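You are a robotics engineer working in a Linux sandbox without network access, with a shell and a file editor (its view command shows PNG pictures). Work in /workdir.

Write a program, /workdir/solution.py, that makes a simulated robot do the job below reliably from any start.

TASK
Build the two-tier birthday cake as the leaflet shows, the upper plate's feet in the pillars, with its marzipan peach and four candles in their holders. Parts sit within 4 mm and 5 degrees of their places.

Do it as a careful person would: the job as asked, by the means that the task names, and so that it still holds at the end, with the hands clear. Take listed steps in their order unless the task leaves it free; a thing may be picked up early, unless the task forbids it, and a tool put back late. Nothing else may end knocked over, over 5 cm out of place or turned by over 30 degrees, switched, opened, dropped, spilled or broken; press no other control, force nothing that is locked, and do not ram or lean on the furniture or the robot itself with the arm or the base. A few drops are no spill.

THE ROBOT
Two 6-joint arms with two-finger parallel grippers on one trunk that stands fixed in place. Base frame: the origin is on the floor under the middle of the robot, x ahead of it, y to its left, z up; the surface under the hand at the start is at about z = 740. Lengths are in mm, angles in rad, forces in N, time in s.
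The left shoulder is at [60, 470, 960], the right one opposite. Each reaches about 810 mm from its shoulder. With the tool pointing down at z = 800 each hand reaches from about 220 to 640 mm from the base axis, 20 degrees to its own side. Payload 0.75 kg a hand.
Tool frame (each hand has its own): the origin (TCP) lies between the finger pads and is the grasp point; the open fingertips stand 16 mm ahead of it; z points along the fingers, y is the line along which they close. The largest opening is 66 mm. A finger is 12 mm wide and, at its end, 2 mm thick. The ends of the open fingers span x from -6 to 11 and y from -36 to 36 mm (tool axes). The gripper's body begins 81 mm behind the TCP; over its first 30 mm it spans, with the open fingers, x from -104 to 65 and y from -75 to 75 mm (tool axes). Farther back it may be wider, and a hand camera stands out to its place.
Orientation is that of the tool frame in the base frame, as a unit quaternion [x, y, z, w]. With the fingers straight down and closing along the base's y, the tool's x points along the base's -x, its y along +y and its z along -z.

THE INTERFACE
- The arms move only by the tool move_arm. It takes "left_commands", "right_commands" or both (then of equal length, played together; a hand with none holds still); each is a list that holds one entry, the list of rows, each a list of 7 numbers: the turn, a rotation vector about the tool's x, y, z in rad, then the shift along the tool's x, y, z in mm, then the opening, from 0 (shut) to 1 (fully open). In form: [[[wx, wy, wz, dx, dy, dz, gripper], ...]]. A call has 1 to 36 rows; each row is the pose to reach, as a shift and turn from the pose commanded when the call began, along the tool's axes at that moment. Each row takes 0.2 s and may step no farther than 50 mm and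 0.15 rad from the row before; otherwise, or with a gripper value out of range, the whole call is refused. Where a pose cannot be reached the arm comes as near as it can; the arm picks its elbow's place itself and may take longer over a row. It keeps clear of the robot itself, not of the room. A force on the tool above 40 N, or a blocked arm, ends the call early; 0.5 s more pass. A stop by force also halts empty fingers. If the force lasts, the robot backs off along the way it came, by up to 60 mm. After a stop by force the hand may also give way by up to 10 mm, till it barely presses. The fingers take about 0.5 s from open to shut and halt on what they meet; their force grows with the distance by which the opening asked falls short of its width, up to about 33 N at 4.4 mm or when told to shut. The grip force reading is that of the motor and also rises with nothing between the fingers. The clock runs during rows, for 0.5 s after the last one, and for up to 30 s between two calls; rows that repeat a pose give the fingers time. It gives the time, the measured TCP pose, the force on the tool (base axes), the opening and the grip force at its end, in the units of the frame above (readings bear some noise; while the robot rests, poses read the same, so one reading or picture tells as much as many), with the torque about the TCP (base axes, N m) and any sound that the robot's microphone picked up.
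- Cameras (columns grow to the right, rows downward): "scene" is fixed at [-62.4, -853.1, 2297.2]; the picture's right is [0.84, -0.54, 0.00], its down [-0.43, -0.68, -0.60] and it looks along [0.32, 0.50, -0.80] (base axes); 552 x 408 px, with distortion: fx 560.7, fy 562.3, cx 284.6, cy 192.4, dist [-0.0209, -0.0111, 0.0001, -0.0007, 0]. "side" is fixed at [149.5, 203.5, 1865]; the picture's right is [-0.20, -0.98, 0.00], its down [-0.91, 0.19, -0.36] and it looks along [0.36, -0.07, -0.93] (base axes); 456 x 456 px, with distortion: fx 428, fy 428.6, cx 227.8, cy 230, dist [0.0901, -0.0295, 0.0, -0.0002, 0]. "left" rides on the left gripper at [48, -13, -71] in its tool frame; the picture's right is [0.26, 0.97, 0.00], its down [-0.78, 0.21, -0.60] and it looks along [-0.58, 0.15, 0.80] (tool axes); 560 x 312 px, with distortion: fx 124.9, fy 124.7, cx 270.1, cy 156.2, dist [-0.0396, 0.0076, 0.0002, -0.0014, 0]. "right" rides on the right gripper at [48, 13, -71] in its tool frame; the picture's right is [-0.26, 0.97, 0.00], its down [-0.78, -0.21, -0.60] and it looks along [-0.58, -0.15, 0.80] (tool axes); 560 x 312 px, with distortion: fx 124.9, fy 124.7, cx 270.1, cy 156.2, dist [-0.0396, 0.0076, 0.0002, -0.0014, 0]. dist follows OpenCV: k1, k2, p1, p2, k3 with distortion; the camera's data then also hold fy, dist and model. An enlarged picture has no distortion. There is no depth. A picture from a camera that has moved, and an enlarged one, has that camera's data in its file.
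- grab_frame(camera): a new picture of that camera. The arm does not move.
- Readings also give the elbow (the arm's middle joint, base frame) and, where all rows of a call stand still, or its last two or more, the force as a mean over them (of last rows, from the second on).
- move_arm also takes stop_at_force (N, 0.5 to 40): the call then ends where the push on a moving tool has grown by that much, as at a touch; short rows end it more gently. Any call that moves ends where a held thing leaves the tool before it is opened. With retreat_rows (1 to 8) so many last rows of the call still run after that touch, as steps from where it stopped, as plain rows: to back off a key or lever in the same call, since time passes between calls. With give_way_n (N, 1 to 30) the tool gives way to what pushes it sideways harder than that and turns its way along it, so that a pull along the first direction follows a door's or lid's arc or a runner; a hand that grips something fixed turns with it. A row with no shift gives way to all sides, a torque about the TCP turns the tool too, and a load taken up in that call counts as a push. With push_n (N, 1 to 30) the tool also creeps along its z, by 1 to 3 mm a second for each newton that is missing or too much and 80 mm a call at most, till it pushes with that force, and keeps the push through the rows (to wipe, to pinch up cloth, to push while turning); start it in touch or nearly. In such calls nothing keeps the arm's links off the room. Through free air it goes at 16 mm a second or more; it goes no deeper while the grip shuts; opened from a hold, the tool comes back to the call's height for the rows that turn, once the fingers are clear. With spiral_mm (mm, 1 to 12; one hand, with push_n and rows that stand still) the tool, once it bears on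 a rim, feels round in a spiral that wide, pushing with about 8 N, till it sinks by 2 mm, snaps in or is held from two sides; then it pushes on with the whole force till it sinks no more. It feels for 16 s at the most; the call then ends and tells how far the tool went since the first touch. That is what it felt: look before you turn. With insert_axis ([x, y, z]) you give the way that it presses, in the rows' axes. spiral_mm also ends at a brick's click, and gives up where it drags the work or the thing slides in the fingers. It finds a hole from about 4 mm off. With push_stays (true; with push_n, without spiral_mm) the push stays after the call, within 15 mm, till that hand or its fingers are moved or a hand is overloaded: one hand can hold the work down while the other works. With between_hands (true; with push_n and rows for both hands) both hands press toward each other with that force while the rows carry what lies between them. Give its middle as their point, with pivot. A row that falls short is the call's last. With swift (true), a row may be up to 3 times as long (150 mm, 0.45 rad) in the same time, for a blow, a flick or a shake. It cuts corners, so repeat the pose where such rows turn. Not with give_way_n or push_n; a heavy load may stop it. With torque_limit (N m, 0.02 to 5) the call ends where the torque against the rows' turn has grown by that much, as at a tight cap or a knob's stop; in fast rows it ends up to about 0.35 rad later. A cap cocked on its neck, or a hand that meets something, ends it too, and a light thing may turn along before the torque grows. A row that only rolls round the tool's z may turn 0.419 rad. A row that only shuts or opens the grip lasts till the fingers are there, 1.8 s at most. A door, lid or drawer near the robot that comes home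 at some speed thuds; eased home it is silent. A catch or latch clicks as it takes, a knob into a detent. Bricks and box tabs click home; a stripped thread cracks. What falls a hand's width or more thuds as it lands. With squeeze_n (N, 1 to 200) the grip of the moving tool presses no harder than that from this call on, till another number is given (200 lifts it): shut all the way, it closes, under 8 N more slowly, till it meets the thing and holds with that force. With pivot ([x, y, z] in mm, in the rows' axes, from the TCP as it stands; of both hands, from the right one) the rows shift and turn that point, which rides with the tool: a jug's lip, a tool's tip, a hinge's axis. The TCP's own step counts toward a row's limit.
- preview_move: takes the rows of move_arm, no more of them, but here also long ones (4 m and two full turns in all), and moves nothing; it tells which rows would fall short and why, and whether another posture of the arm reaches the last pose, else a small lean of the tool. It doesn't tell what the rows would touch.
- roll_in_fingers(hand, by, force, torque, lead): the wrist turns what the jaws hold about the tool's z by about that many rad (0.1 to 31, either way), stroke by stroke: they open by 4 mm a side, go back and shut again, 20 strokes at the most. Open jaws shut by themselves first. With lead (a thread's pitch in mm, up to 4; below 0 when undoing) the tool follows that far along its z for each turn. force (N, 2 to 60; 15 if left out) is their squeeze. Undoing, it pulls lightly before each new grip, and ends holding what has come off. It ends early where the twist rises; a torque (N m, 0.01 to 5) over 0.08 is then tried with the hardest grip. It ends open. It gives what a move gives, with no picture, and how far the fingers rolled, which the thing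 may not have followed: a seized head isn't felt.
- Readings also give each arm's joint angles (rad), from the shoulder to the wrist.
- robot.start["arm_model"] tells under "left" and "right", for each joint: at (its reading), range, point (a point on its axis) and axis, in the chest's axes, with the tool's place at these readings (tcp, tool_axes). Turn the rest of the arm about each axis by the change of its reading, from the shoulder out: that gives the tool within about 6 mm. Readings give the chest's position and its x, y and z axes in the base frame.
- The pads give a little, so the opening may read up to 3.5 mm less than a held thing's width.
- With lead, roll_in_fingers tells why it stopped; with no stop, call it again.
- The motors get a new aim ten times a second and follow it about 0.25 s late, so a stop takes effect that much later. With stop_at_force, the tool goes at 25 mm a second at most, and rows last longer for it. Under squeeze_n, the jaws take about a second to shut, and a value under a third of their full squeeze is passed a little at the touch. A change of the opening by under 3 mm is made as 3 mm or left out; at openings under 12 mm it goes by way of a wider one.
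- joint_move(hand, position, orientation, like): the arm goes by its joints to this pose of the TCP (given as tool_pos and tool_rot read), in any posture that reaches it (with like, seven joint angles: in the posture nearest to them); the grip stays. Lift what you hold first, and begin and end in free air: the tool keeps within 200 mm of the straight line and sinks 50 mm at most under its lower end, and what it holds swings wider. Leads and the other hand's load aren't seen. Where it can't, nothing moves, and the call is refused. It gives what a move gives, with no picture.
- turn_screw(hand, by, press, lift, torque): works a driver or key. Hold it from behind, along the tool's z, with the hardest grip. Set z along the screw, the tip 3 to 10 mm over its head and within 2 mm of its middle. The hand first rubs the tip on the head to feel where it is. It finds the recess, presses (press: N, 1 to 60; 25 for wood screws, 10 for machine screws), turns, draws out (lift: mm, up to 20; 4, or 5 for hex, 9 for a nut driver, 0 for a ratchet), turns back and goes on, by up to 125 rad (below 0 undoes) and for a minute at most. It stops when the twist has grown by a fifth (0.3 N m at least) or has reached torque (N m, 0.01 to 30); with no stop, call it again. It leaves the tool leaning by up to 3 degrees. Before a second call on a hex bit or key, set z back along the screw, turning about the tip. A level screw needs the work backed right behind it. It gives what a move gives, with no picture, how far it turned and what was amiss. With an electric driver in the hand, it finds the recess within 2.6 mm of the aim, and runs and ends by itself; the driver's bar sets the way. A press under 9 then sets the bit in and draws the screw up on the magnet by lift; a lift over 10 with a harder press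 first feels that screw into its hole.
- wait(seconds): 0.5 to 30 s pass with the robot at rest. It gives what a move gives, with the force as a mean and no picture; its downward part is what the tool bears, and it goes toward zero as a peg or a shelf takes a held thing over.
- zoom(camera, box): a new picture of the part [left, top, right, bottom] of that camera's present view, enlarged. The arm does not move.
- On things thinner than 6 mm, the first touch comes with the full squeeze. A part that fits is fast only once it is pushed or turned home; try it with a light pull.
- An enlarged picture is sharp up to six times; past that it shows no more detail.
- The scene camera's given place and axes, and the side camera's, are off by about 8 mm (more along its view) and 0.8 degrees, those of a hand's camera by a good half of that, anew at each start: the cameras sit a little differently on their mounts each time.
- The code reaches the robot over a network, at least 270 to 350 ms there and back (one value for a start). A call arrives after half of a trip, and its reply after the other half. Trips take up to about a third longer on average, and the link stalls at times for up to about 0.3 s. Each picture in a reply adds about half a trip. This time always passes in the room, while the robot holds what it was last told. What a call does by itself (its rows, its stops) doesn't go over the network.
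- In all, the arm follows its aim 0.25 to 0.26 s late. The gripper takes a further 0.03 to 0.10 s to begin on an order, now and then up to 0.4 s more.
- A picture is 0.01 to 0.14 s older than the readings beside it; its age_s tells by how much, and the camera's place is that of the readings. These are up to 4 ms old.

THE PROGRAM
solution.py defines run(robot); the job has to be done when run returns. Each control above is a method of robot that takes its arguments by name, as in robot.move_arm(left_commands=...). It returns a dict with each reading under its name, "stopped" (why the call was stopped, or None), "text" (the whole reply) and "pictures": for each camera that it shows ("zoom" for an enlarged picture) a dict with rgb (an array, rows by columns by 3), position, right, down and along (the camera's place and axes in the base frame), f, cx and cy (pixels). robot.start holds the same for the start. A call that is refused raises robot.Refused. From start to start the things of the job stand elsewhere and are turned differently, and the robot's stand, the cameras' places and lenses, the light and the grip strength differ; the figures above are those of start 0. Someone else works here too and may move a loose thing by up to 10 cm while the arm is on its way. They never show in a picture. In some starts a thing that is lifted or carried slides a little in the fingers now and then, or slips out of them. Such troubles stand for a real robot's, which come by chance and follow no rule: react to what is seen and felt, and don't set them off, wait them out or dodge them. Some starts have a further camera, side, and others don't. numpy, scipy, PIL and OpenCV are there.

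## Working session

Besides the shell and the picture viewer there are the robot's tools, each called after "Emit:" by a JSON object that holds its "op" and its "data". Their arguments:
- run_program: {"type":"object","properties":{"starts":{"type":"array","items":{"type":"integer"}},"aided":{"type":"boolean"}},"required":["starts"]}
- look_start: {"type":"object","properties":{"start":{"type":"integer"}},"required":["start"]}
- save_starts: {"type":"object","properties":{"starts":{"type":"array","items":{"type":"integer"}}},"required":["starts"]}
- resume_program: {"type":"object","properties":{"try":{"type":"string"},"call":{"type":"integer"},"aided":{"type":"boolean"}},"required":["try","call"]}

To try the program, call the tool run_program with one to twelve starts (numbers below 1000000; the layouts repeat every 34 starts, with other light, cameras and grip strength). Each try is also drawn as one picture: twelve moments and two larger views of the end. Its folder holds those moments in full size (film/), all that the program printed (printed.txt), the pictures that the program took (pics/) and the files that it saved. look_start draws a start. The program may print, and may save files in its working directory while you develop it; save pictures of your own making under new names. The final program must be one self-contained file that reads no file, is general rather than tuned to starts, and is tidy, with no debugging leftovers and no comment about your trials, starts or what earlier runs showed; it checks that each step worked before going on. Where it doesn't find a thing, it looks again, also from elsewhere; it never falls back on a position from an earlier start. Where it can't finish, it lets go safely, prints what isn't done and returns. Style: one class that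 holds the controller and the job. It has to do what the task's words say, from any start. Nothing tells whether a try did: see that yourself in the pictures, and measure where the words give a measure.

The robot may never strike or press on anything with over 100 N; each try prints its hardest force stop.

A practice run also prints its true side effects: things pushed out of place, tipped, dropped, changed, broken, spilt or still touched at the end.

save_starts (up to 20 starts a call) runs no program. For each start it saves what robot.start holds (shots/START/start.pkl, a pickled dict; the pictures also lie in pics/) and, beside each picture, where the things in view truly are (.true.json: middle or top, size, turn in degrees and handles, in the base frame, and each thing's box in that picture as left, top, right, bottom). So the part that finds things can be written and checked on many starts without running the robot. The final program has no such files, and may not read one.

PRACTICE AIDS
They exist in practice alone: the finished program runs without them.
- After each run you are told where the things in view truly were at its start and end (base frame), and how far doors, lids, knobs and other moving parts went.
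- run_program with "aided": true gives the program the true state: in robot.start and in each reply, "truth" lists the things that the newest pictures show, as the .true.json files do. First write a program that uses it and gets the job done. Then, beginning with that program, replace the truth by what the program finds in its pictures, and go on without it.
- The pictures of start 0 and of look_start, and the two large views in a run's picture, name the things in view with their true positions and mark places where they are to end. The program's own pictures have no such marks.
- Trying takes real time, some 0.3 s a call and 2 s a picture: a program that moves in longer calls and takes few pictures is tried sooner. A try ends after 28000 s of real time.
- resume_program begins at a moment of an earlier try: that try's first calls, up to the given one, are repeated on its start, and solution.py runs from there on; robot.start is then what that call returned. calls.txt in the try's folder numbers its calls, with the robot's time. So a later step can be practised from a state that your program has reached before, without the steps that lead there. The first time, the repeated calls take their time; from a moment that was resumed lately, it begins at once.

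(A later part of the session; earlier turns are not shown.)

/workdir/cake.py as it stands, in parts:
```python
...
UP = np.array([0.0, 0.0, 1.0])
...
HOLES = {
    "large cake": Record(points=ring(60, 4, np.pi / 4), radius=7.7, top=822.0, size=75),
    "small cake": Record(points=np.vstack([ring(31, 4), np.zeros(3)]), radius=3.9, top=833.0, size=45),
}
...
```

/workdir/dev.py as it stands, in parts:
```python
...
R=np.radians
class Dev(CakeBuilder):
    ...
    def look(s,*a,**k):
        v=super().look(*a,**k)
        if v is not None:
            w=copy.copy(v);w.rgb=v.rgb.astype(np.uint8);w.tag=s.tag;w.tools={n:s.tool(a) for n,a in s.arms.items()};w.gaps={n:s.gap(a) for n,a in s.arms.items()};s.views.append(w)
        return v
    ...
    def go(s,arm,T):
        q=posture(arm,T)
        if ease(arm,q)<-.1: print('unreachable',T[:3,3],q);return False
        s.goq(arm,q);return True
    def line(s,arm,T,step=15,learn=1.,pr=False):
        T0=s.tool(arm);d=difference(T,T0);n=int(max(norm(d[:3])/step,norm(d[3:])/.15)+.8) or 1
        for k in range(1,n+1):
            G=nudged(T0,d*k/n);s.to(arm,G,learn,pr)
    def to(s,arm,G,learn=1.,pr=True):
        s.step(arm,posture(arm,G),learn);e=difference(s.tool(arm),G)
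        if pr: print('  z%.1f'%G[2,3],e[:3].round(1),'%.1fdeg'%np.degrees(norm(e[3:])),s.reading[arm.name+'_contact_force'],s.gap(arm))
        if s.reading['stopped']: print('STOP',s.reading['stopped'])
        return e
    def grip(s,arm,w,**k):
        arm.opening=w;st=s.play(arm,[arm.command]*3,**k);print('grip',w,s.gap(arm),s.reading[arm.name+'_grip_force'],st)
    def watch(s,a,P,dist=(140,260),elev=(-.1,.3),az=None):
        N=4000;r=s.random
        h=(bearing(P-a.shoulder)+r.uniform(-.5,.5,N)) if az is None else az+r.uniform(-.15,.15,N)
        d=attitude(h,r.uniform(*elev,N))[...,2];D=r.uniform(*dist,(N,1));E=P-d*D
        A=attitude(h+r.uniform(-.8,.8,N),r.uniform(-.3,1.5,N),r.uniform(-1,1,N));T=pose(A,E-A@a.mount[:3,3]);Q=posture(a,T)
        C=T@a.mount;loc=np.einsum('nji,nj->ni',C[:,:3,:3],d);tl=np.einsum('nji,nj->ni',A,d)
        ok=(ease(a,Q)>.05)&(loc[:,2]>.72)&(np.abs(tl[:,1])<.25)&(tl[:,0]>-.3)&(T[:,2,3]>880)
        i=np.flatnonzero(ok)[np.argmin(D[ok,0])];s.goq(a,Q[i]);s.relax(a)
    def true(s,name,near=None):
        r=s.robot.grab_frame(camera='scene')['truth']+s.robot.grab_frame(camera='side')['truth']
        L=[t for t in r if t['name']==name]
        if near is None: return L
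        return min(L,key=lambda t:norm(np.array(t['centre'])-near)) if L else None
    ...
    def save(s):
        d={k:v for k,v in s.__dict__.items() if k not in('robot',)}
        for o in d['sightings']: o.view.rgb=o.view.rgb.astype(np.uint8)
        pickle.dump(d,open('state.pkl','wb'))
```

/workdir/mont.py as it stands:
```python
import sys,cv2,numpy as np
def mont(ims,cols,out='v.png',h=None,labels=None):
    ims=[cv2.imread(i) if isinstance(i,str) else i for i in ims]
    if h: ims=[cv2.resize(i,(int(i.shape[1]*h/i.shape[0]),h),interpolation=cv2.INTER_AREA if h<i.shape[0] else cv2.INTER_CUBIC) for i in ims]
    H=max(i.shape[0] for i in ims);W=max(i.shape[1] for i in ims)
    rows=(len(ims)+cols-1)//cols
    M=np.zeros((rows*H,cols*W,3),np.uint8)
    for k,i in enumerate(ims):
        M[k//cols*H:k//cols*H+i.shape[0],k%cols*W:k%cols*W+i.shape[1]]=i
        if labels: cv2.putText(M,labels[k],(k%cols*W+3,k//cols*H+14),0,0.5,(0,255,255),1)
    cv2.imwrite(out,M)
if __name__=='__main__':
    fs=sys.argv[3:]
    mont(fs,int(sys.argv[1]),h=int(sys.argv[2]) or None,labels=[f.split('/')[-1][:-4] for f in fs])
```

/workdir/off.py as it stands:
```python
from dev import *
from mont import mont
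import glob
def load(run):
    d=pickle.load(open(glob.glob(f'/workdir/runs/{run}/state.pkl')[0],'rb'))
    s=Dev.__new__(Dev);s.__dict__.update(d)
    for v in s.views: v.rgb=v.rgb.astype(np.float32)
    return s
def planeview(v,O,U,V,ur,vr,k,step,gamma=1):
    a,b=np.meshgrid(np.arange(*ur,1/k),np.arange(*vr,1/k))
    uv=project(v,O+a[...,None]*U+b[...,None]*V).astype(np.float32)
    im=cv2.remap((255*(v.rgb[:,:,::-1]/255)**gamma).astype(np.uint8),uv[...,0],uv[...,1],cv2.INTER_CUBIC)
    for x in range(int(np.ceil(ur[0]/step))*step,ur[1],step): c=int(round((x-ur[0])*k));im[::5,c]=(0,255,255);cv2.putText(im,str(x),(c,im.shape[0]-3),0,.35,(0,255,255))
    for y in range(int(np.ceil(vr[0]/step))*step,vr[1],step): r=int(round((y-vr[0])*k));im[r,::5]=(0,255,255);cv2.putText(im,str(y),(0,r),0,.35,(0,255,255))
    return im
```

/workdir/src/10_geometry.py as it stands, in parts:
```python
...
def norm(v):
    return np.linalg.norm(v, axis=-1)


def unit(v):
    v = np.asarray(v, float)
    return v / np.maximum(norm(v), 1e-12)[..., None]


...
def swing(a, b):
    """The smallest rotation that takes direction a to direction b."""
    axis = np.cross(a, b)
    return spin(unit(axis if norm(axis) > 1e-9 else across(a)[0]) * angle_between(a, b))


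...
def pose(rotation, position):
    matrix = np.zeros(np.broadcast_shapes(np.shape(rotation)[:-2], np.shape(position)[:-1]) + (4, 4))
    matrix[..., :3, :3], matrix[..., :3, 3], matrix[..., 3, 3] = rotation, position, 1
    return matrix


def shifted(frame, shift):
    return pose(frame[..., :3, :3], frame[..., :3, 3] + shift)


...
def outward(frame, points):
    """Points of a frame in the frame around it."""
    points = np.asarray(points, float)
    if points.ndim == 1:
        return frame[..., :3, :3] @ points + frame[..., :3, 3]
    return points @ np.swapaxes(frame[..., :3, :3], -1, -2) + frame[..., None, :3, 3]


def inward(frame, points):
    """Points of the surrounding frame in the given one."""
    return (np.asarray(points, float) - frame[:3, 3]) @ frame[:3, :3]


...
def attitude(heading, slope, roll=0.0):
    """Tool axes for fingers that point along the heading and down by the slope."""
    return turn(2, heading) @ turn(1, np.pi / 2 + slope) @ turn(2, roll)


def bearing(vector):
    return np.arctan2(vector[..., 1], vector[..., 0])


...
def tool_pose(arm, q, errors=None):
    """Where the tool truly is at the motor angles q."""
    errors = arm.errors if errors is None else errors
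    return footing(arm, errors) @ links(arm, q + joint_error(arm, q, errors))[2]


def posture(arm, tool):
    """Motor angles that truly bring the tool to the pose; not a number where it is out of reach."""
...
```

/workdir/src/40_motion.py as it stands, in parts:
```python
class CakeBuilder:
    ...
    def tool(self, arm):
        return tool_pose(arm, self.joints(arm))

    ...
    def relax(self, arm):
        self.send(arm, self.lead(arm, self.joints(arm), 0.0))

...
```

Emit:
{"op": "run_program", "data": {"starts": [13], "aided": true}}

```text
start 13: the program ran to its end; ended at 264 s after 145 calls; force stops 0; side effects: pc pillar is still touched; picture: runs/013_start13/film.png
truly, at the start (base frame, mm): cake pillar middle [533.0, 293.0, 803.0], turned -102.0 degrees; cake pillar middle [523.0, 244.0, 803.0], turned -102.0 degrees; cake pillar middle [582.0, 282.0, 803.0], turned -102.0 degrees; cake pillar middle [572.0, 233.0, 803.0], turned -102.0 degrees; small cake middle [599.0, 428.0, 804.0], turned -91.0 degrees; candle holder middle [643.0, -231.0, 748.0], turned 145.0 degrees; birthday candle middle [569.0, -138.0, 776.0], turned -92.0 degrees; candle holder middle [527.0, -414.0, 748.0], turned 98.0 degrees; birthday candle middle [567.0, -183.0, 776.0], turned -92.0 degrees; candle holder middle [562.0, -422.0, 748.0], turned 116.0 degrees; birthday candle middle [565.0, -228.0, 776.0], turned -92.0 degrees; candle holder middle [457.0, -389.0, 748.0], turned 93.0 degrees; birthday candle middle [564.0, -273.0, 776.0], turned -92.0 degrees; marzipan peach middle [386.0, -246.0, 749.0], turned 137.0 degrees; large cake middle [579.0, 30.0, 781.0], turned -90.0 degrees; pillar block middle [552.0, 263.0, 760.0], turned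 -102.0 degrees
truly, at the end (base frame, mm): cake pillar middle [534.0, 293.0, 803.0], turned -102.0 degrees; cake pillar middle [485.0, 63.0, 981.0], turned -116.0 degrees; cake pillar middle [582.0, 282.0, 803.0], turned -102.0 degrees; cake pillar middle [572.0, 233.0, 803.0], turned -102.0 degrees; small cake middle [599.0, 428.0, 804.0], turned -91.0 degrees; candle holder middle [643.0, -231.0, 748.0], turned 145.0 degrees; birthday candle middle [569.0, -138.0, 776.0], turned -92.0 degrees; candle holder middle [527.0, -414.0, 748.0], turned 98.0 degrees; birthday candle middle [567.0, -183.0, 776.0], turned -92.0 degrees; candle holder middle [562.0, -422.0, 748.0], turned 116.0 degrees; birthday candle middle [565.0, -228.0, 776.0], turned -92.0 degrees; candle holder middle [457.0, -389.0, 748.0], turned 93.0 degrees; birthday candle middle [564.0, -273.0, 776.0], turned -92.0 degrees; marzipan peach middle [386.0, -246.0, 749.0], turned 137.0 degrees; large cake middle [579.0, 30.0, 781.0], turned -90.0 degrees; pillar block middle [552.0, 263.0, 760.0], turned -102.0 degrees
scene small cake True
scene large cake True
side small cake True
side large cake True
left True False; left True False; left True False; left True False; left True False; left True False; left True True; left True True; left True False; left True False; left True False; left True True; right True False; right True False; right True False; right True False; right True False; right True False; right True False; right True False; right True False; right True False; right True False; right True False; 
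fit 0.6253255126441299 0.5665757209999995
[-0.63 -0.14 -0.81  0.84 -0.15 -0.11 -0.23 -0.54 -0.21  0.2  -0.25 -0.75  0.73  0.06  0.46  0.34  0.36  0.07 -0.01] [0. 0. 0. 0. 0. 0.]
[-0.87  0.34  0.46  0.54  0.38 -0.15 -0.07 -0.26  0.52 -0.24  0.05  0.35 -1.13 -0.02 -0.11  0.14  0.2   0.32 -0.01] [0. 0. 0. 0. 0. 0.]
{'scene': array([-6.29, -1.42, -3.76,  0.  ,  0.  ,  0.  ]), 'side': array([ -2.51,   2.52, -11.95,  -0.  ,   0.  ,  -0.  ])} {'small cake': (array([599.5 , 425.02, 832.81]), np.float64(-91.39760538398933)), 'large cake': (array([578.89,  27.6 , 822.2 ]), np.float64(-90.09374833319804))}
115.49815559387207
grip 40 40.0 0.1 None
  z893.7 [ 0.1  0.6 -1.3] 0.4deg [1.5, -0.4, 4.1] 40.0
  z878.7 [ 0.8  0.6 -1.1] 0.2deg [2.1, 1.0, 3.6] 40.0
  z865.7 [-0.3  0.8  0.2] 0.4deg [2.9, 1.4, 2.9] 40.0
  z859.7 [-0.6 -1.1 -1.2] 0.3deg [1.2, -2.0, 2.4] 40.0
  z856.7 [-0.   0.3  0.4] 0.2deg [-0.1, 0.0, 3.3] 40.0
  z853.7 [ 0.4 -0.3  0.2] 0.3deg [-0.3, 0.9, 2.8] 40.0
[-0.45 -0.6  -1.02 -0.    0.    0.01]
grip 0 18.6 21.8 None
[ 0.61 -0.44  0.35 -0.01 -0.    0.01]
  z859.0 [-0.  -0.4  1.4] 0.1deg [2.5, -1.9, -3.6] 18.6
  z869.0 [-0.5 -0.3  0.3] 0.3deg [-0.7, -1.3, -5.0] 18.6
  z884.0 [-0.1 -0.4  0.3] 0.2deg [-0.7, -1.9, -4.9] 18.6
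  z899.0 [-0.3 -0.3 -0. ] 0.1deg [-1.5, -2.0, -6.4] 18.6
  z914.0 [-0.1 -0.6  0.5] 0.2deg [-2.3, -1.2, -7.3] 18.6
{'name': 'cake pillar', 'centre': [524.0, 244.0, 865.0], 'size': [21.0, 21.0, 114.0], 'yaw': -102.0, 'tilt': 1, 'foot_top_z': [808.0, 922.0]}
[482.03  63.15 977.68] {'name': 'cake pillar', 'centre': [484.0, 63.0, 981.0], 'size': [21.0, 21.0, 114.0], 'yaw': -116.0, 'tilt': 1, 'foot_top_z': [924.0, 1038.0]}
```

```bash
cd /workdir; cat > show.py <<'E'
from off import *
s=load(sys.argv[1]+'_*');tags=sys.argv[4:]
V=[(i,v) for i,v in enumerate(s.views) if (v.tag in tags or str(i) in tags or (not tags and v.tag!='cal'))]
mont([v.rgb[:,:,::-1].astype(np.uint8).copy() for i,v in V],int(sys.argv[2]),h=int(sys.argv[3]),labels=[f'{i} {v.tag} {v.camera}' for i,v in V])
E
python3 show.py 013 4 312; tail -1 runs/013*/calls.txt
```

```text
145 263.5 s wait
```

View /workdir/v.png

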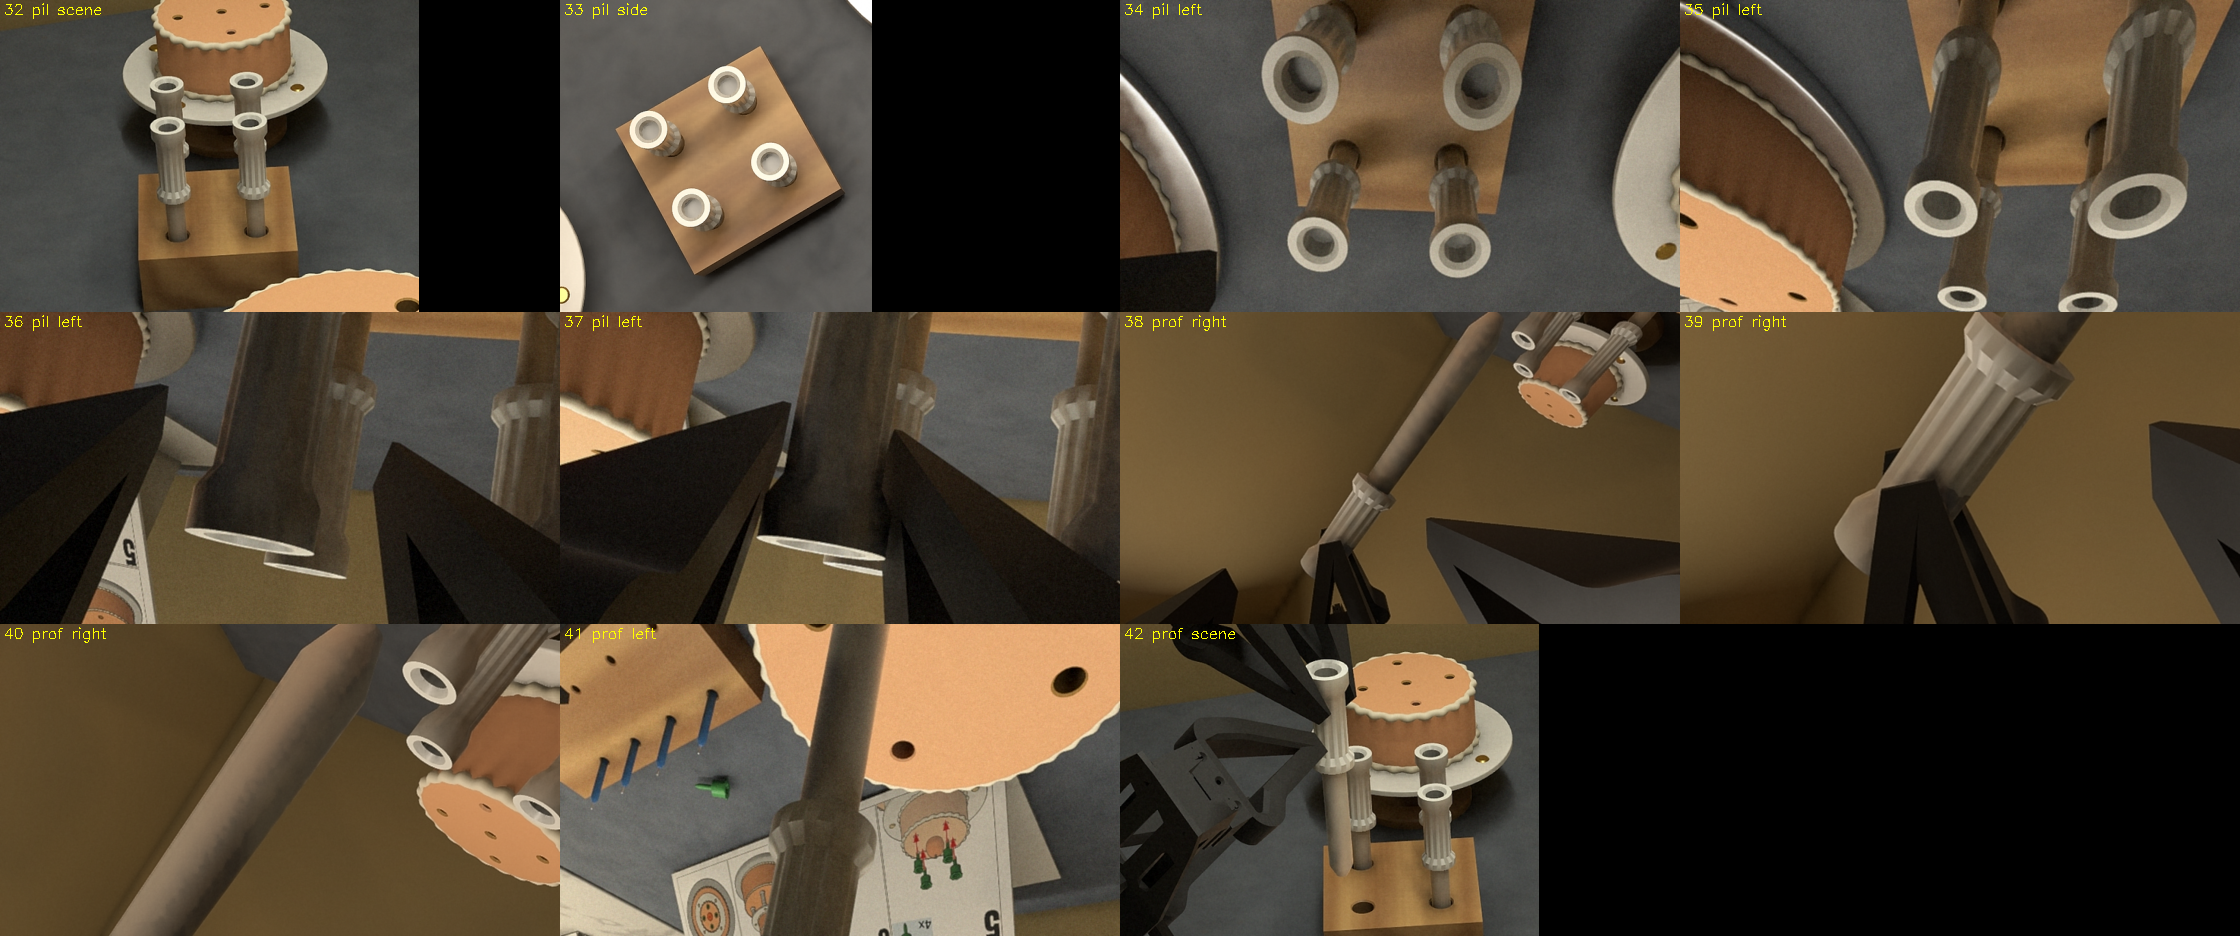

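```bash
cd /workdir; python3 - <<'E'
from off import *
s=load('013_*');ims=[]
for i in (38,39,40,42):
    v=s.views[i];T=v.tools['left'];O=outward(T,s.hold[0]);ax=-T[:3,:3]@s.hold[1];U=unit(np.cross(ax,O+57*ax-v.pose[:3,3]))
    ims.append(planeview(v,O,ax,U,(-8,122),(-16,16),8,4,.6))
mont(ims,2)
E
cat > solution.py <<'E'
import sys,os; sys.path.insert(0,'/workdir')
from dev import *
def run(robot):
    s=Dev(robot,'013_start13');a=s.L
    try:
        H=outward(s.places['large cake'],HOLES['large cake'].points);H=H[np.argmax(norm(H-a.shoulder))];print(H)
        up=s.hold[1];tip=s.hold[0]-114*up
        A=attitude(R(-40),R(45));A=swing(A@up,UP)@A;T=pose(A,H-A@tip)
        s.go(s.R,s.park['right']);s.go(a,shifted(T,[0,0,30]));s.to(a,shifted(T,[0,0,15]));s.to(a,shifted(T,[0,0,6]));s.relax(a)
        s.tag='ins';s.watch(s.R,H,elev=(.6,.8))
        def pics(): 
            for c in ('left','right','scene','side'): s.look(c,H+[0,0,12],25)
        pics();print(s.true('cake pillar',H))
        for z in (3,0,-3,-7,-12,-20,-30,-40,-50,-58,-62,-65,-68): s.to(a,shifted(T,[0,0,z]),z>=0)
        print(s.true('cake pillar',H));s.relax(a);s.grip(a,32);pics();s.line(a,shifted(s.tool(a),[0,0,40]),20);print(s.true('cake pillar',H));robot.wait(seconds=.5)
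    finally: s.save()
E
cp v.png v1.png
```

```text
(no output)
```

Emit:
{"op": "run_program", "data": {"starts": []}}

```text
refused: 1 to 12 whole numbers below 1000000
```

Emit:
{"op": "resume_program", "data": {"try": "013_start13", "call": 145, "aided": true}}

```text
start 13: the program crashed; ended at 270 s after 2 calls; force stops 0; side effects: pc pillar is still touched; picture: runs/014_start13/film.png
truly, at the start (base frame, mm): cake pillar middle [533.0, 293.0, 803.0], turned -102.0 degrees; cake pillar middle [523.0, 244.0, 803.0], turned -102.0 degrees; cake pillar middle [582.0, 282.0, 803.0], turned -102.0 degrees; cake pillar middle [572.0, 233.0, 803.0], turned -102.0 degrees; small cake middle [599.0, 428.0, 804.0], turned -91.0 degrees; candle holder middle [643.0, -231.0, 748.0], turned 145.0 degrees; birthday candle middle [569.0, -138.0, 776.0], turned -92.0 degrees; candle holder middle [527.0, -414.0, 748.0], turned 98.0 degrees; birthday candle middle [567.0, -183.0, 776.0], turned -92.0 degrees; candle holder middle [562.0, -422.0, 748.0], turned 116.0 degrees; birthday candle middle [565.0, -228.0, 776.0], turned -92.0 degrees; candle holder middle [457.0, -389.0, 748.0], turned 93.0 degrees; birthday candle middle [564.0, -273.0, 776.0], turned -92.0 degrees; marzipan peach middle [386.0, -246.0, 749.0], turned 137.0 degrees; large cake middle [579.0, 30.0, 781.0], turned -90.0 degrees; pillar block middle [552.0, 263.0, 760.0], turned -102.0 degrees
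truly, at the end (base frame, mm): cake pillar middle [534.0, 293.0, 803.0], turned -102.0 degrees; cake pillar middle [485.0, 63.0, 982.0], turned -116.0 degrees; cake pillar middle [582.0, 282.0, 803.0], turned -102.0 degrees; cake pillar middle [572.0, 233.0, 803.0], turned -102.0 degrees; small cake middle [599.0, 428.0, 804.0], turned -91.0 degrees; candle holder middle [643.0, -231.0, 748.0], turned 145.0 degrees; birthday candle middle [569.0, -138.0, 776.0], turned -92.0 degrees; candle holder middle [527.0, -414.0, 748.0], turned 98.0 degrees; birthday candle middle [567.0, -183.0, 776.0], turned -92.0 degrees; candle holder middle [562.0, -422.0, 748.0], turned 116.0 degrees; birthday candle middle [565.0, -228.0, 776.0], turned -92.0 degrees; candle holder middle [457.0, -389.0, 748.0], turned 93.0 degrees; birthday candle middle [564.0, -273.0, 776.0], turned -92.0 degrees; marzipan peach middle [386.0, -246.0, 749.0], turned 137.0 degrees; large cake middle [579.0, 30.0, 781.0], turned -90.0 degrees; pillar block middle [552.0, 263.0, 760.0], turned -102.0 degrees
[621.25 -14.89 822.2 ]
unreachable [620.74 -14.47 960.21] [0.72  nan  nan  nan  nan  nan]
  r = _umath_linalg.det(a, signature=signature)
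Traceback (most recent call last):
  File "solution.py", line 9, in run
    s.go(s.R,s.park['right']);s.go(a,shifted(T,[0,0,30]));s.to(a,shifted(T,[0,0,15]));s.to(a,shifted(T,[0,0,6]));s.relax(a)
                                                          ~~~~^^^^^^^^^^^^^^^^^^^^^^^
  File "/workdir/dev.py", line 31, in to
    s.step(arm,posture(arm,G),learn);e=difference(s.tool(arm),G)
    ~~~~~~^^^^^^^^^^^^^^^^^^^^^^^^^^
  File "/workdir/cake.py", line 416, in step
    self.send(arm, self.lead(arm, q, way))
    ~~~~~~~~~^^^^^^^^^^^^^^^^^^^^^^^^^^^^^
  File "/workdir/cake.py", line 405, in send
    orientation=Rotation.from_matrix(frame[:3, :3]).as_quat().tolist(),
                ~~~~~~~~~~~~~~~~~~~~^^^^^^^^^^^^^^^
  File "scipy/spatial/transform/_rotation.pyx", line 1159, in scipy.spatial.transform._rotation.Rotation.from_matrix
numpy.linalg.LinAlgError: SVD did not converge
```

View /workdir/v1.png

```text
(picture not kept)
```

```bash
cd /workdir
sed -i 's/H=H\[np.argmax(norm(H-a.shoulder))\]/H=H[np.argmax(H[:,0]+H[:,1])]/' solution.py
```

```text
(no output)
```

Emit:
{"op": "resume_program", "data": {"try": "013_start13", "call": 145, "aided": true}}

```text
start 13: the program crashed; ended at 283 s after 10 calls; force stops 0; side effects: pc pillar is still touched; picture: runs/015_start13/film.png
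truly, at the start (base frame, mm): cake pillar middle [533.0, 293.0, 803.0], turned -102.0 degrees; cake pillar middle [523.0, 244.0, 803.0], turned -102.0 degrees; cake pillar middle [582.0, 282.0, 803.0], turned -102.0 degrees; cake pillar middle [572.0, 233.0, 803.0], turned -102.0 degrees; small cake middle [599.0, 428.0, 804.0], turned -91.0 degrees; candle holder middle [643.0, -231.0, 748.0], turned 145.0 degrees; birthday candle middle [569.0, -138.0, 776.0], turned -92.0 degrees; candle holder middle [527.0, -414.0, 748.0], turned 98.0 degrees; birthday candle middle [567.0, -183.0, 776.0], turned -92.0 degrees; candle holder middle [562.0, -422.0, 748.0], turned 116.0 degrees; birthday candle middle [565.0, -228.0, 776.0], turned -92.0 degrees; candle holder middle [457.0, -389.0, 748.0], turned 93.0 degrees; birthday candle middle [564.0, -273.0, 776.0], turned -92.0 degrees; marzipan peach middle [386.0, -246.0, 749.0], turned 137.0 degrees; large cake middle [579.0, 30.0, 781.0], turned -90.0 degrees; pillar block middle [552.0, 263.0, 760.0], turned -102.0 degrees
truly, at the end (base frame, mm): cake pillar middle [534.0, 293.0, 803.0], turned -102.0 degrees; cake pillar middle [638.0, 96.0, 883.0], turned -107.0 degrees; cake pillar middle [582.0, 282.0, 803.0], turned -102.0 degrees; cake pillar middle [572.0, 233.0, 803.0], turned -102.0 degrees; small cake middle [599.0, 428.0, 804.0], turned -91.0 degrees; candle holder middle [643.0, -231.0, 748.0], turned 145.0 degrees; birthday candle middle [569.0, -138.0, 776.0], turned -92.0 degrees; candle holder middle [527.0, -414.0, 748.0], turned 98.0 degrees; birthday candle middle [567.0, -183.0, 776.0], turned -92.0 degrees; candle holder middle [562.0, -422.0, 748.0], turned 116.0 degrees; birthday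 candle middle [565.0, -228.0, 776.0], turned -92.0 degrees; candle holder middle [457.0, -389.0, 748.0], turned 93.0 degrees; birthday candle middle [564.0, -273.0, 776.0], turned -92.0 degrees; marzipan peach middle [386.0, -246.0, 749.0], turned 137.0 degrees; large cake middle [579.0, 30.0, 781.0], turned -90.0 degrees; pillar block middle [552.0, 263.0, 760.0], turned -102.0 degrees
[621.39  69.96 822.2 ]
  z945.2 [1.2 1.2 2.3] 0.3deg [4.7, -4.2, 6.2] 18.6
  z936.2 [0.8 0.9 0.6] 0.5deg [5.5, -2.5, 5.9] 18.6
Traceback (most recent call last):
  File "solution.py", line 10, in run
    s.tag='ins';s.watch(s.R,H,elev=(.6,.8))
                ~~~~~~~^^^^^^^^^^^^^^^^^^^^
  File "/workdir/dev.py", line 44, in watch
    i=np.flatnonzero(ok)[np.argmin(D[ok,0])];s.goq(a,Q[i]);s.relax(a)
                                                           ~~~~~~~^^^
  File "/workdir/cake.py", line 422, in relax
    self.send(arm, self.lead(arm, self.joints(arm), 0.0))
    ~~~~~~~~~^^^^^^^^^^^^^^^^^^^^^^^^^^^^^^^^^^^^^^^^^^^^
  File "/workdir/cake.py", line 404, in send
    self.reading = self.robot.joint_move(hand=arm.name, position=frame[:3, 3].tolist(),
                   ~~~~~~~~~~~~~~~~~~~~~^^^^^^^^^^^^^^^^^^^^^^^^^^^^^^^^^^^^^^^^^^^^^^^
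Refused: it found no way there; nothing moved
```

```bash
cd /workdir; python3 show.py 015 4 312; tail -1 runs/015*/calls.txt
```

```text
154 282.9 s move_armTraceback (most recent call last):
  File "/workdir/show.py", line 4, in <module>
    mont([v.rgb[:,:,::-1].astype(np.uint8).copy() for i,v in V],int(sys.argv[2]),h=int(sys.argv[3]),labels=[f'{i} {v.tag} {v.camera}' for i,v in V])
    ~~~~^^^^^^^^^^^^^^^^^^^^^^^^^^^^^^^^^^^^^^^^^^^^^^^^^^^^^^^^^^^^^^^^^^^^^^^^^^^^^^^^^^^^^^^^^^^^^^^^^^^^^^^^^^^^^^^^^^^^^^^^^^^^^^^^^^^^^^^^^^^^
  File "/workdir/mont.py", line 5, in mont
    H=max(i.shape[0] for i in ims);W=max(i.shape[1] for i in ims)
ValueError: max() iterable argument is empty
```

View /workdir/v.png

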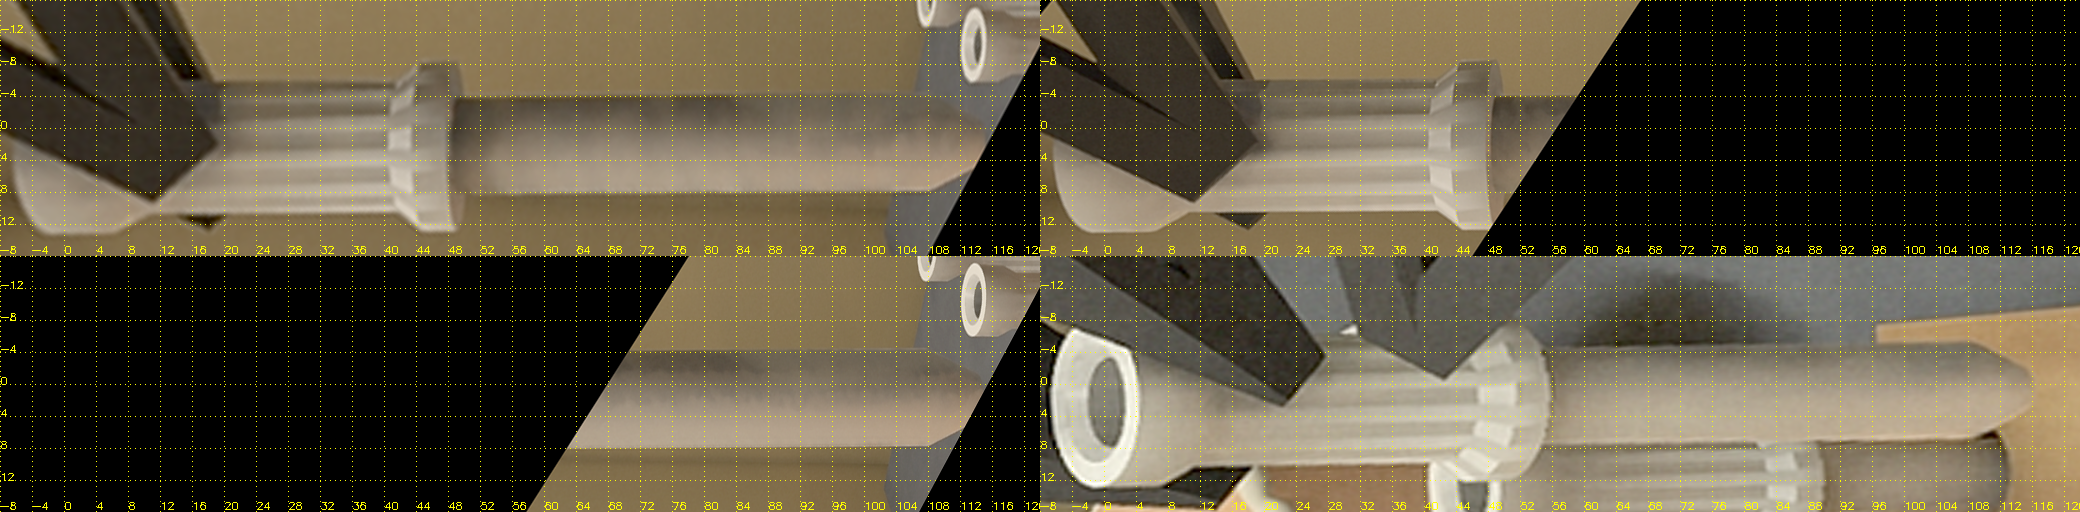

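```bash
cd /workdir; ls runs/015*/film; python3 - <<'E'
from off import *
s=load('015_*');print(s.reading['text'][:900]);print(s.tool(s.L),s.tool(s.R),tool_pose(s.R,s.R.command))
im=cv2.imread(glob.glob('runs/015*/film.png')[0]);print(im.shape);cv2.imwrite('v.png',im[im.shape[0]//2:])
E
```

```text
00_262s.png
01_262s.png
02_262s.png
03_276s.png
04_276s.png
05_276s.png
06_276s.png
07_276s.png
08_276s.png
09_283s.png
10_283s.png
11_283s.png
time: 282.9
left_tool_pos: [633.4, 92.1, 930.0]
left_tool_rot: [0.334, 0.867, -0.093, 0.359]
left_contact_force: [-0.9, 12.0, -4.5]
left_ft_torque: [-0.89, -1.19, -1.1]
left_finger_gap: 18.6
left_grip_force: 22.2
left_joint angles: [0.572, 0.785, 0.0, 0.97, 0.056, 0.627, -0.195]
left_elbow: [274.1, 332.0, 1129.8]
right_tool_pos: [621.4, 26.9, 939.1]
right_tool_rot: [-0.017, 0.856, 0.184, 0.483]
right_contact_force: [-8.8, -27.4, 11.3]
right_ft_torque: [1.0, 1.05, 0.79]
right_finger_gap: 65.9
right_grip_force: 0.2
right_joint angles: [0.826, 1.03, 0.0, 0.646, -0.782, 0.565, 1.257]
right_elbow: [255.0, -259.0, 1064.0]
right joints allow a turn about the tool's z of: [1.745, -4.189]
chest position: [0.2, 0.1, 960.1]
chest axes: [[1.0, 0.0, 0.0], [0.0, 1.0, 0.0], [0.0, 0.0, 1.0]]
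[[ -0.52   0.64   0.56 634.41]
 [  0.48   0.77  -0.42  92.75]
 [ -0.7    0.05  -0.71 933.92]
 [  0.     0.     0.     1.  ]] [[ -0.55  -0.18   0.82 628.22]
 [  0.15   0.94   0.31  17.66]
 [ -0.82   0.29  -0.49 934.73]
 [  0.     0.     0.     1.  ]] [[ -0.55  -0.26   0.8  603.31]
 [  0.08   0.93   0.36  47.63]
 [ -0.83   0.26  -0.49 926.15]
 [  0.     0.     0.     1.  ]]
(1000, 1280, 3)
```

View /workdir/v.png

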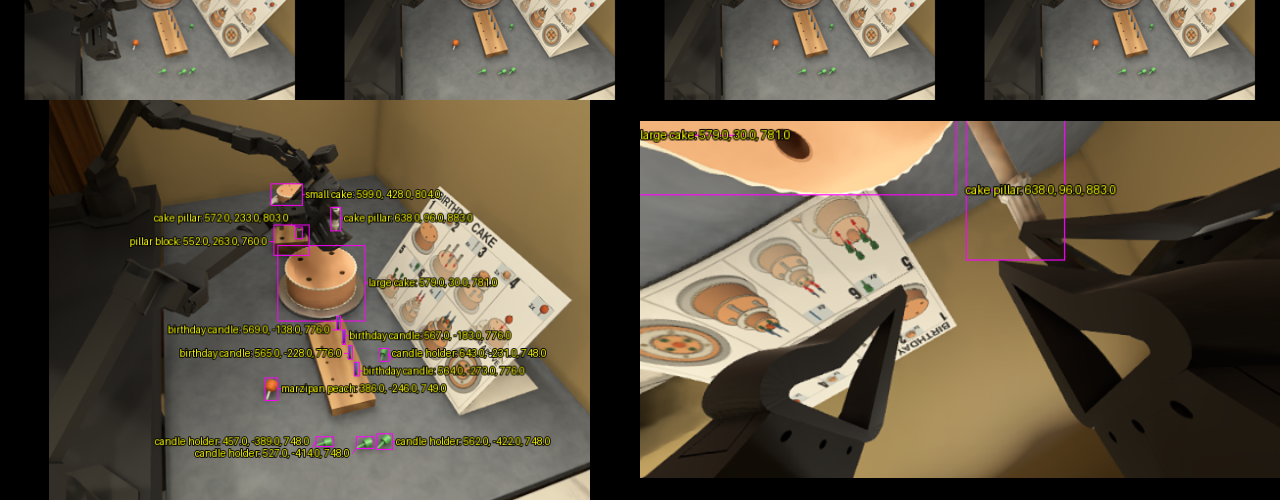

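```bash
cd /workdir
cat > solution.py <<'E'
import sys,os; sys.path.insert(0,'/workdir')
from dev import *
def run(robot):
    s=Dev(robot,'013_start13');a=s.L
    try:
        HH=outward(s.places['large cake'],HOLES['large cake'].points);HH=HH[np.argsort(-norm(HH-a.shoulder))][[1,0,2,3]]
        s.go(s.R,s.park['right'])
        for k,(H,P) in enumerate(zip(HH,(None,[533.7,290.4],[571.8,230.6],[582,279.6]))):
            if P:
                A=attitude(R(-40),R(35));T=pose(A,np.r_[P,838]-A@[3,0,9]);s.go(a,shifted(T,[0,0,120]));s.go(a,shifted(T,[0,0,50]));s.grip(a,32)
                for z in (30,12,4,0): s.to(a,shifted(T,[0,0,z]),1,False)
                s.relax(a);s.grip(a,0);T=s.tool(a);s.hold=inward(T,[*P,860]),T[2,:3].copy()
                s.line(a,shifted(T,[0,0,45]));s.go(a,shifted(T,[0,0,130]))
            up=s.hold[1];tip=s.hold[0]-114*up
            A=attitude(bearing(H-a.shoulder)+.1,R(35 if k else 45));A=swing(A@up,UP)@A;T=pose(A,H-A@tip);print(H,posture(a,T))
            s.go(a,shifted(T,[0,0,65]));s.go(a,shifted(T,[0,0,30]));s.to(a,shifted(T,[0,0,15]),1,0);s.to(a,shifted(T,[0,0,6]),1,0);s.relax(a)
            s.tag='ins'
            def pics(): 
                for c in ('left','scene','side'): s.look(c,H+[0,0,12],25)
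            if k==1: pics()
            print(s.true('cake pillar',H))
            for z in ((3,0,-3,-7,-12,-20,-30,-40,-50,-58,-62,-65,-68),(2,-3,-10,-25,-40,-55,-62),(2,-3,-10,-25),(2,-3,-10,-25,-40))[k]: s.to(a,shifted(T,[0,0,z]),z>=0,k<2)
            s.relax(a);s.grip(a,32)
            if k==1: pics()
            s.line(a,shifted(s.tool(a),[0,0,40]),20);print(s.true('cake pillar',H))
        s.go(a,pose(attitude(R(-40),R(55)),[560,45,960]));s.relax(a)
        for c in ('left','scene','side'): s.look(c,HH+[0,0,40],25)
        robot.wait(seconds=.5)
    finally: s.save()
E
```

```text
(no output)
```

Emit:
{"op": "resume_program", "data": {"try": "013_start13", "call": 145, "aided": true}}

```text
start 13: the program ran to its end; ended at 457 s after 152 calls; force stops 0; side effects: none; picture: runs/016_start13/film.png
truly, at the start (base frame, mm): cake pillar middle [533.0, 293.0, 803.0], turned -102.0 degrees; cake pillar middle [523.0, 244.0, 803.0], turned -102.0 degrees; cake pillar middle [582.0, 282.0, 803.0], turned -102.0 degrees; cake pillar middle [572.0, 233.0, 803.0], turned -102.0 degrees; small cake middle [599.0, 428.0, 804.0], turned -91.0 degrees; candle holder middle [643.0, -231.0, 748.0], turned 145.0 degrees; birthday candle middle [569.0, -138.0, 776.0], turned -92.0 degrees; candle holder middle [527.0, -414.0, 748.0], turned 98.0 degrees; birthday candle middle [567.0, -183.0, 776.0], turned -92.0 degrees; candle holder middle [562.0, -422.0, 748.0], turned 116.0 degrees; birthday candle middle [565.0, -228.0, 776.0], turned -92.0 degrees; candle holder middle [457.0, -389.0, 748.0], turned 93.0 degrees; birthday candle middle [564.0, -273.0, 776.0], turned -92.0 degrees; marzipan peach middle [386.0, -246.0, 749.0],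 turned 137.0 degrees; large cake middle [579.0, 30.0, 781.0], turned -90.0 degrees; pillar block middle [552.0, 263.0, 760.0], turned -102.0 degrees
truly, at the end (base frame, mm): cake pillar middle [622.0, -14.0, 815.0], turned -97.0 degrees; cake pillar middle [623.0, 72.0, 815.0], turned -95.0 degrees; cake pillar middle [539.0, 72.0, 815.0], turned -97.0 degrees; cake pillar middle [537.0, -13.0, 815.0], turned -90.0 degrees; small cake middle [599.0, 428.0, 804.0], turned -91.0 degrees; candle holder middle [643.0, -231.0, 748.0], turned 145.0 degrees; birthday candle middle [569.0, -138.0, 776.0], turned -92.0 degrees; candle holder middle [527.0, -414.0, 748.0], turned 98.0 degrees; birthday candle middle [567.0, -183.0, 776.0], turned -92.0 degrees; candle holder middle [562.0, -422.0, 748.0], turned 116.0 degrees; birthday candle middle [565.0, -228.0, 776.0], turned -92.0 degrees; candle holder middle [457.0, -389.0, 748.0], turned 93.0 degrees; birthday candle middle [564.0, -273.0, 776.0], turned -92.0 degrees; marzipan peach middle [386.0, -246.0, 749.0], turned 137.0 degrees; large cake middle [580.0, 29.0, 781.0], turned -91.0 degrees; pillar block middle [552.0, 262.0, 760.0], turned -101.0 degrees
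'tilt': 1, 'foot_top_z': [829.0, 944.0]}
  z933.2 [ 0.5  0.9 -0.4] 0.2deg [7.3, -4.1, 4.3] 18.6
  z930.2 [-0.8 -0.6 -0.9] 0.3deg [-8.8, 8.2, 0.9] 18.6
  z927.2 [0.5 0.8 1.2] 0.4deg [2.9, -1.3, 5.7] 18.6
  z923.2 [1.2 1.1 1.7] 0.5deg [4.7, -4.6, 4.3] 18.6
  z918.2 [0.5 0.5 1.2] 0.3deg [5.6, -3.2, 5.7] 18.6
  z910.2 [0.7 1.2 0.4] 0.4deg [-0.7, 1.3, 4.6] 18.6
  z900.2 [0.9 1.  1.7] 0.4deg [4.3, -3.2, 5.5] 18.6
  z890.2 [0.6 1.1 0.8] 0.4deg [5.4, -2.9, 5.4] 18.6
  z880.2 [ 1.1 -0.2  6.2] 0.5deg [3.4, -3.1, 7.0] 18.6
  z872.2 [ 2.2 -0.9 13.4] 1.1deg [0.6, -2.2, 12.3] 18.6
  z868.2 [ 2.5 -1.3 17.2] 1.4deg [-4.5, 2.3, 12.2] 18.6
  z865.2 [ 3.2 -1.8 19.7] 1.8deg [-2.6, 0.2, 13.6] 18.6
  z862.2 [ 3.7 -1.6 21.4] 1.9deg [-6.1, 4.0, 14.3] 18.6
grip 32 31.4 0.0 None
{'name': 'cake pillar', 'centre': [624.0, 72.0, 815.0], 'size': [21.0, 21.0, 114.0], 'yaw': -95.0, 'tilt': 0, 'foot_top_z': [758.0, 872.0]}
grip 32 31.4 0.1 None
grip 0 16.3 21.4 None
[621.25 -14.89 822.2 ] [ 0.75  0.96  0.77 -0.27  0.48  0.3 ]
{'name': 'cake pillar', 'centre': [622.0, -14.0, 886.0], 'size': [21.0, 21.0, 114.0], 'yaw': -97.0, 'tilt': 1, 'foot_top_z': [828.0, 943.0]}
  z923.1 [ 0.  -0.3 -0.8] 0.3deg [-2.0, 0.6, 5.0] 16.3
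  z918.1 [-0.   0.3  0.6] 0.1deg [5.1, -4.5, 4.8] 16.3
  z911.1 [0.4 0.1 0.8] 0.1deg [5.2, -4.1, 5.7] 16.3
  z896.1 [0.4 0.3 1.2] 0.1deg [4.7, -4.9, 4.6] 16.3
  z881.1 [0.1 0.8 0.7] 0.4deg [4.6, -5.6, 5.0] 16.3
  z866.1 [0.4 0.7 1.1] 0.5deg [4.7, -5.5, 4.3] 16.3
  z859.1 [0.4 0.  1.6] 0.2deg [0.2, -1.0, 4.2] 16.3
grip 32 32.3 0.0 None
{'name': 'cake pillar', 'centre': [622.0, -14.0, 815.0], 'size': [21.0, 21.0, 114.0], 'yaw': -97.0, 'tilt': 0, 'foot_top_z': [758.0, 872.0]}
grip 32 32.3 0.0 None
grip 0 16.3 22.4 None
[536.4  -14.75 822.2 ] [ 0.83  0.69  1.28 -0.51  0.25  0.55]
{'name': 'cake pillar', 'centre': [539.0, -13.0, 885.0], 'size': [21.0, 21.0, 114.0], 'yaw': -102.0, 'tilt': 2, 'foot_top_z': [827.0, 942.0]}
grip 32 31.7 0.0 None
{'name': 'cake pillar', 'centre': [537.0, -13.0, 815.0], 'size': [21.0, 21.0, 114.0], 'yaw': -90.0, 'tilt': 0, 'foot_top_z': [758.0, 872.0]}
grip 32 31.7 0.0 None
grip 0 16.3 21.9 None
[536.53  70.1  822.2 ] [ 0.74  0.52  1.6  -1.04  0.14  1.08]
{'name': 'cake pillar', 'centre': [539.0, 72.0, 885.0], 'size': [21.0, 21.0, 114.0], 'yaw': -97.0, 'tilt': 2, 'foot_top_z': [828.0, 943.0]}
grip 32 32.3 0.0 None
{'name': 'cake pillar', 'centre': [539.0, 72.0, 815.0], 'size': [21.0, 21.0, 114.0], 'yaw': -97.0, 'tilt': 0, 'foot_top_z': [758.0, 872.0]}
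```

```bash
cd /workdir; python3 show.py 016 3 312; tail -1 runs/016*/calls.txt
```

```text
297 456.9 s wait
```

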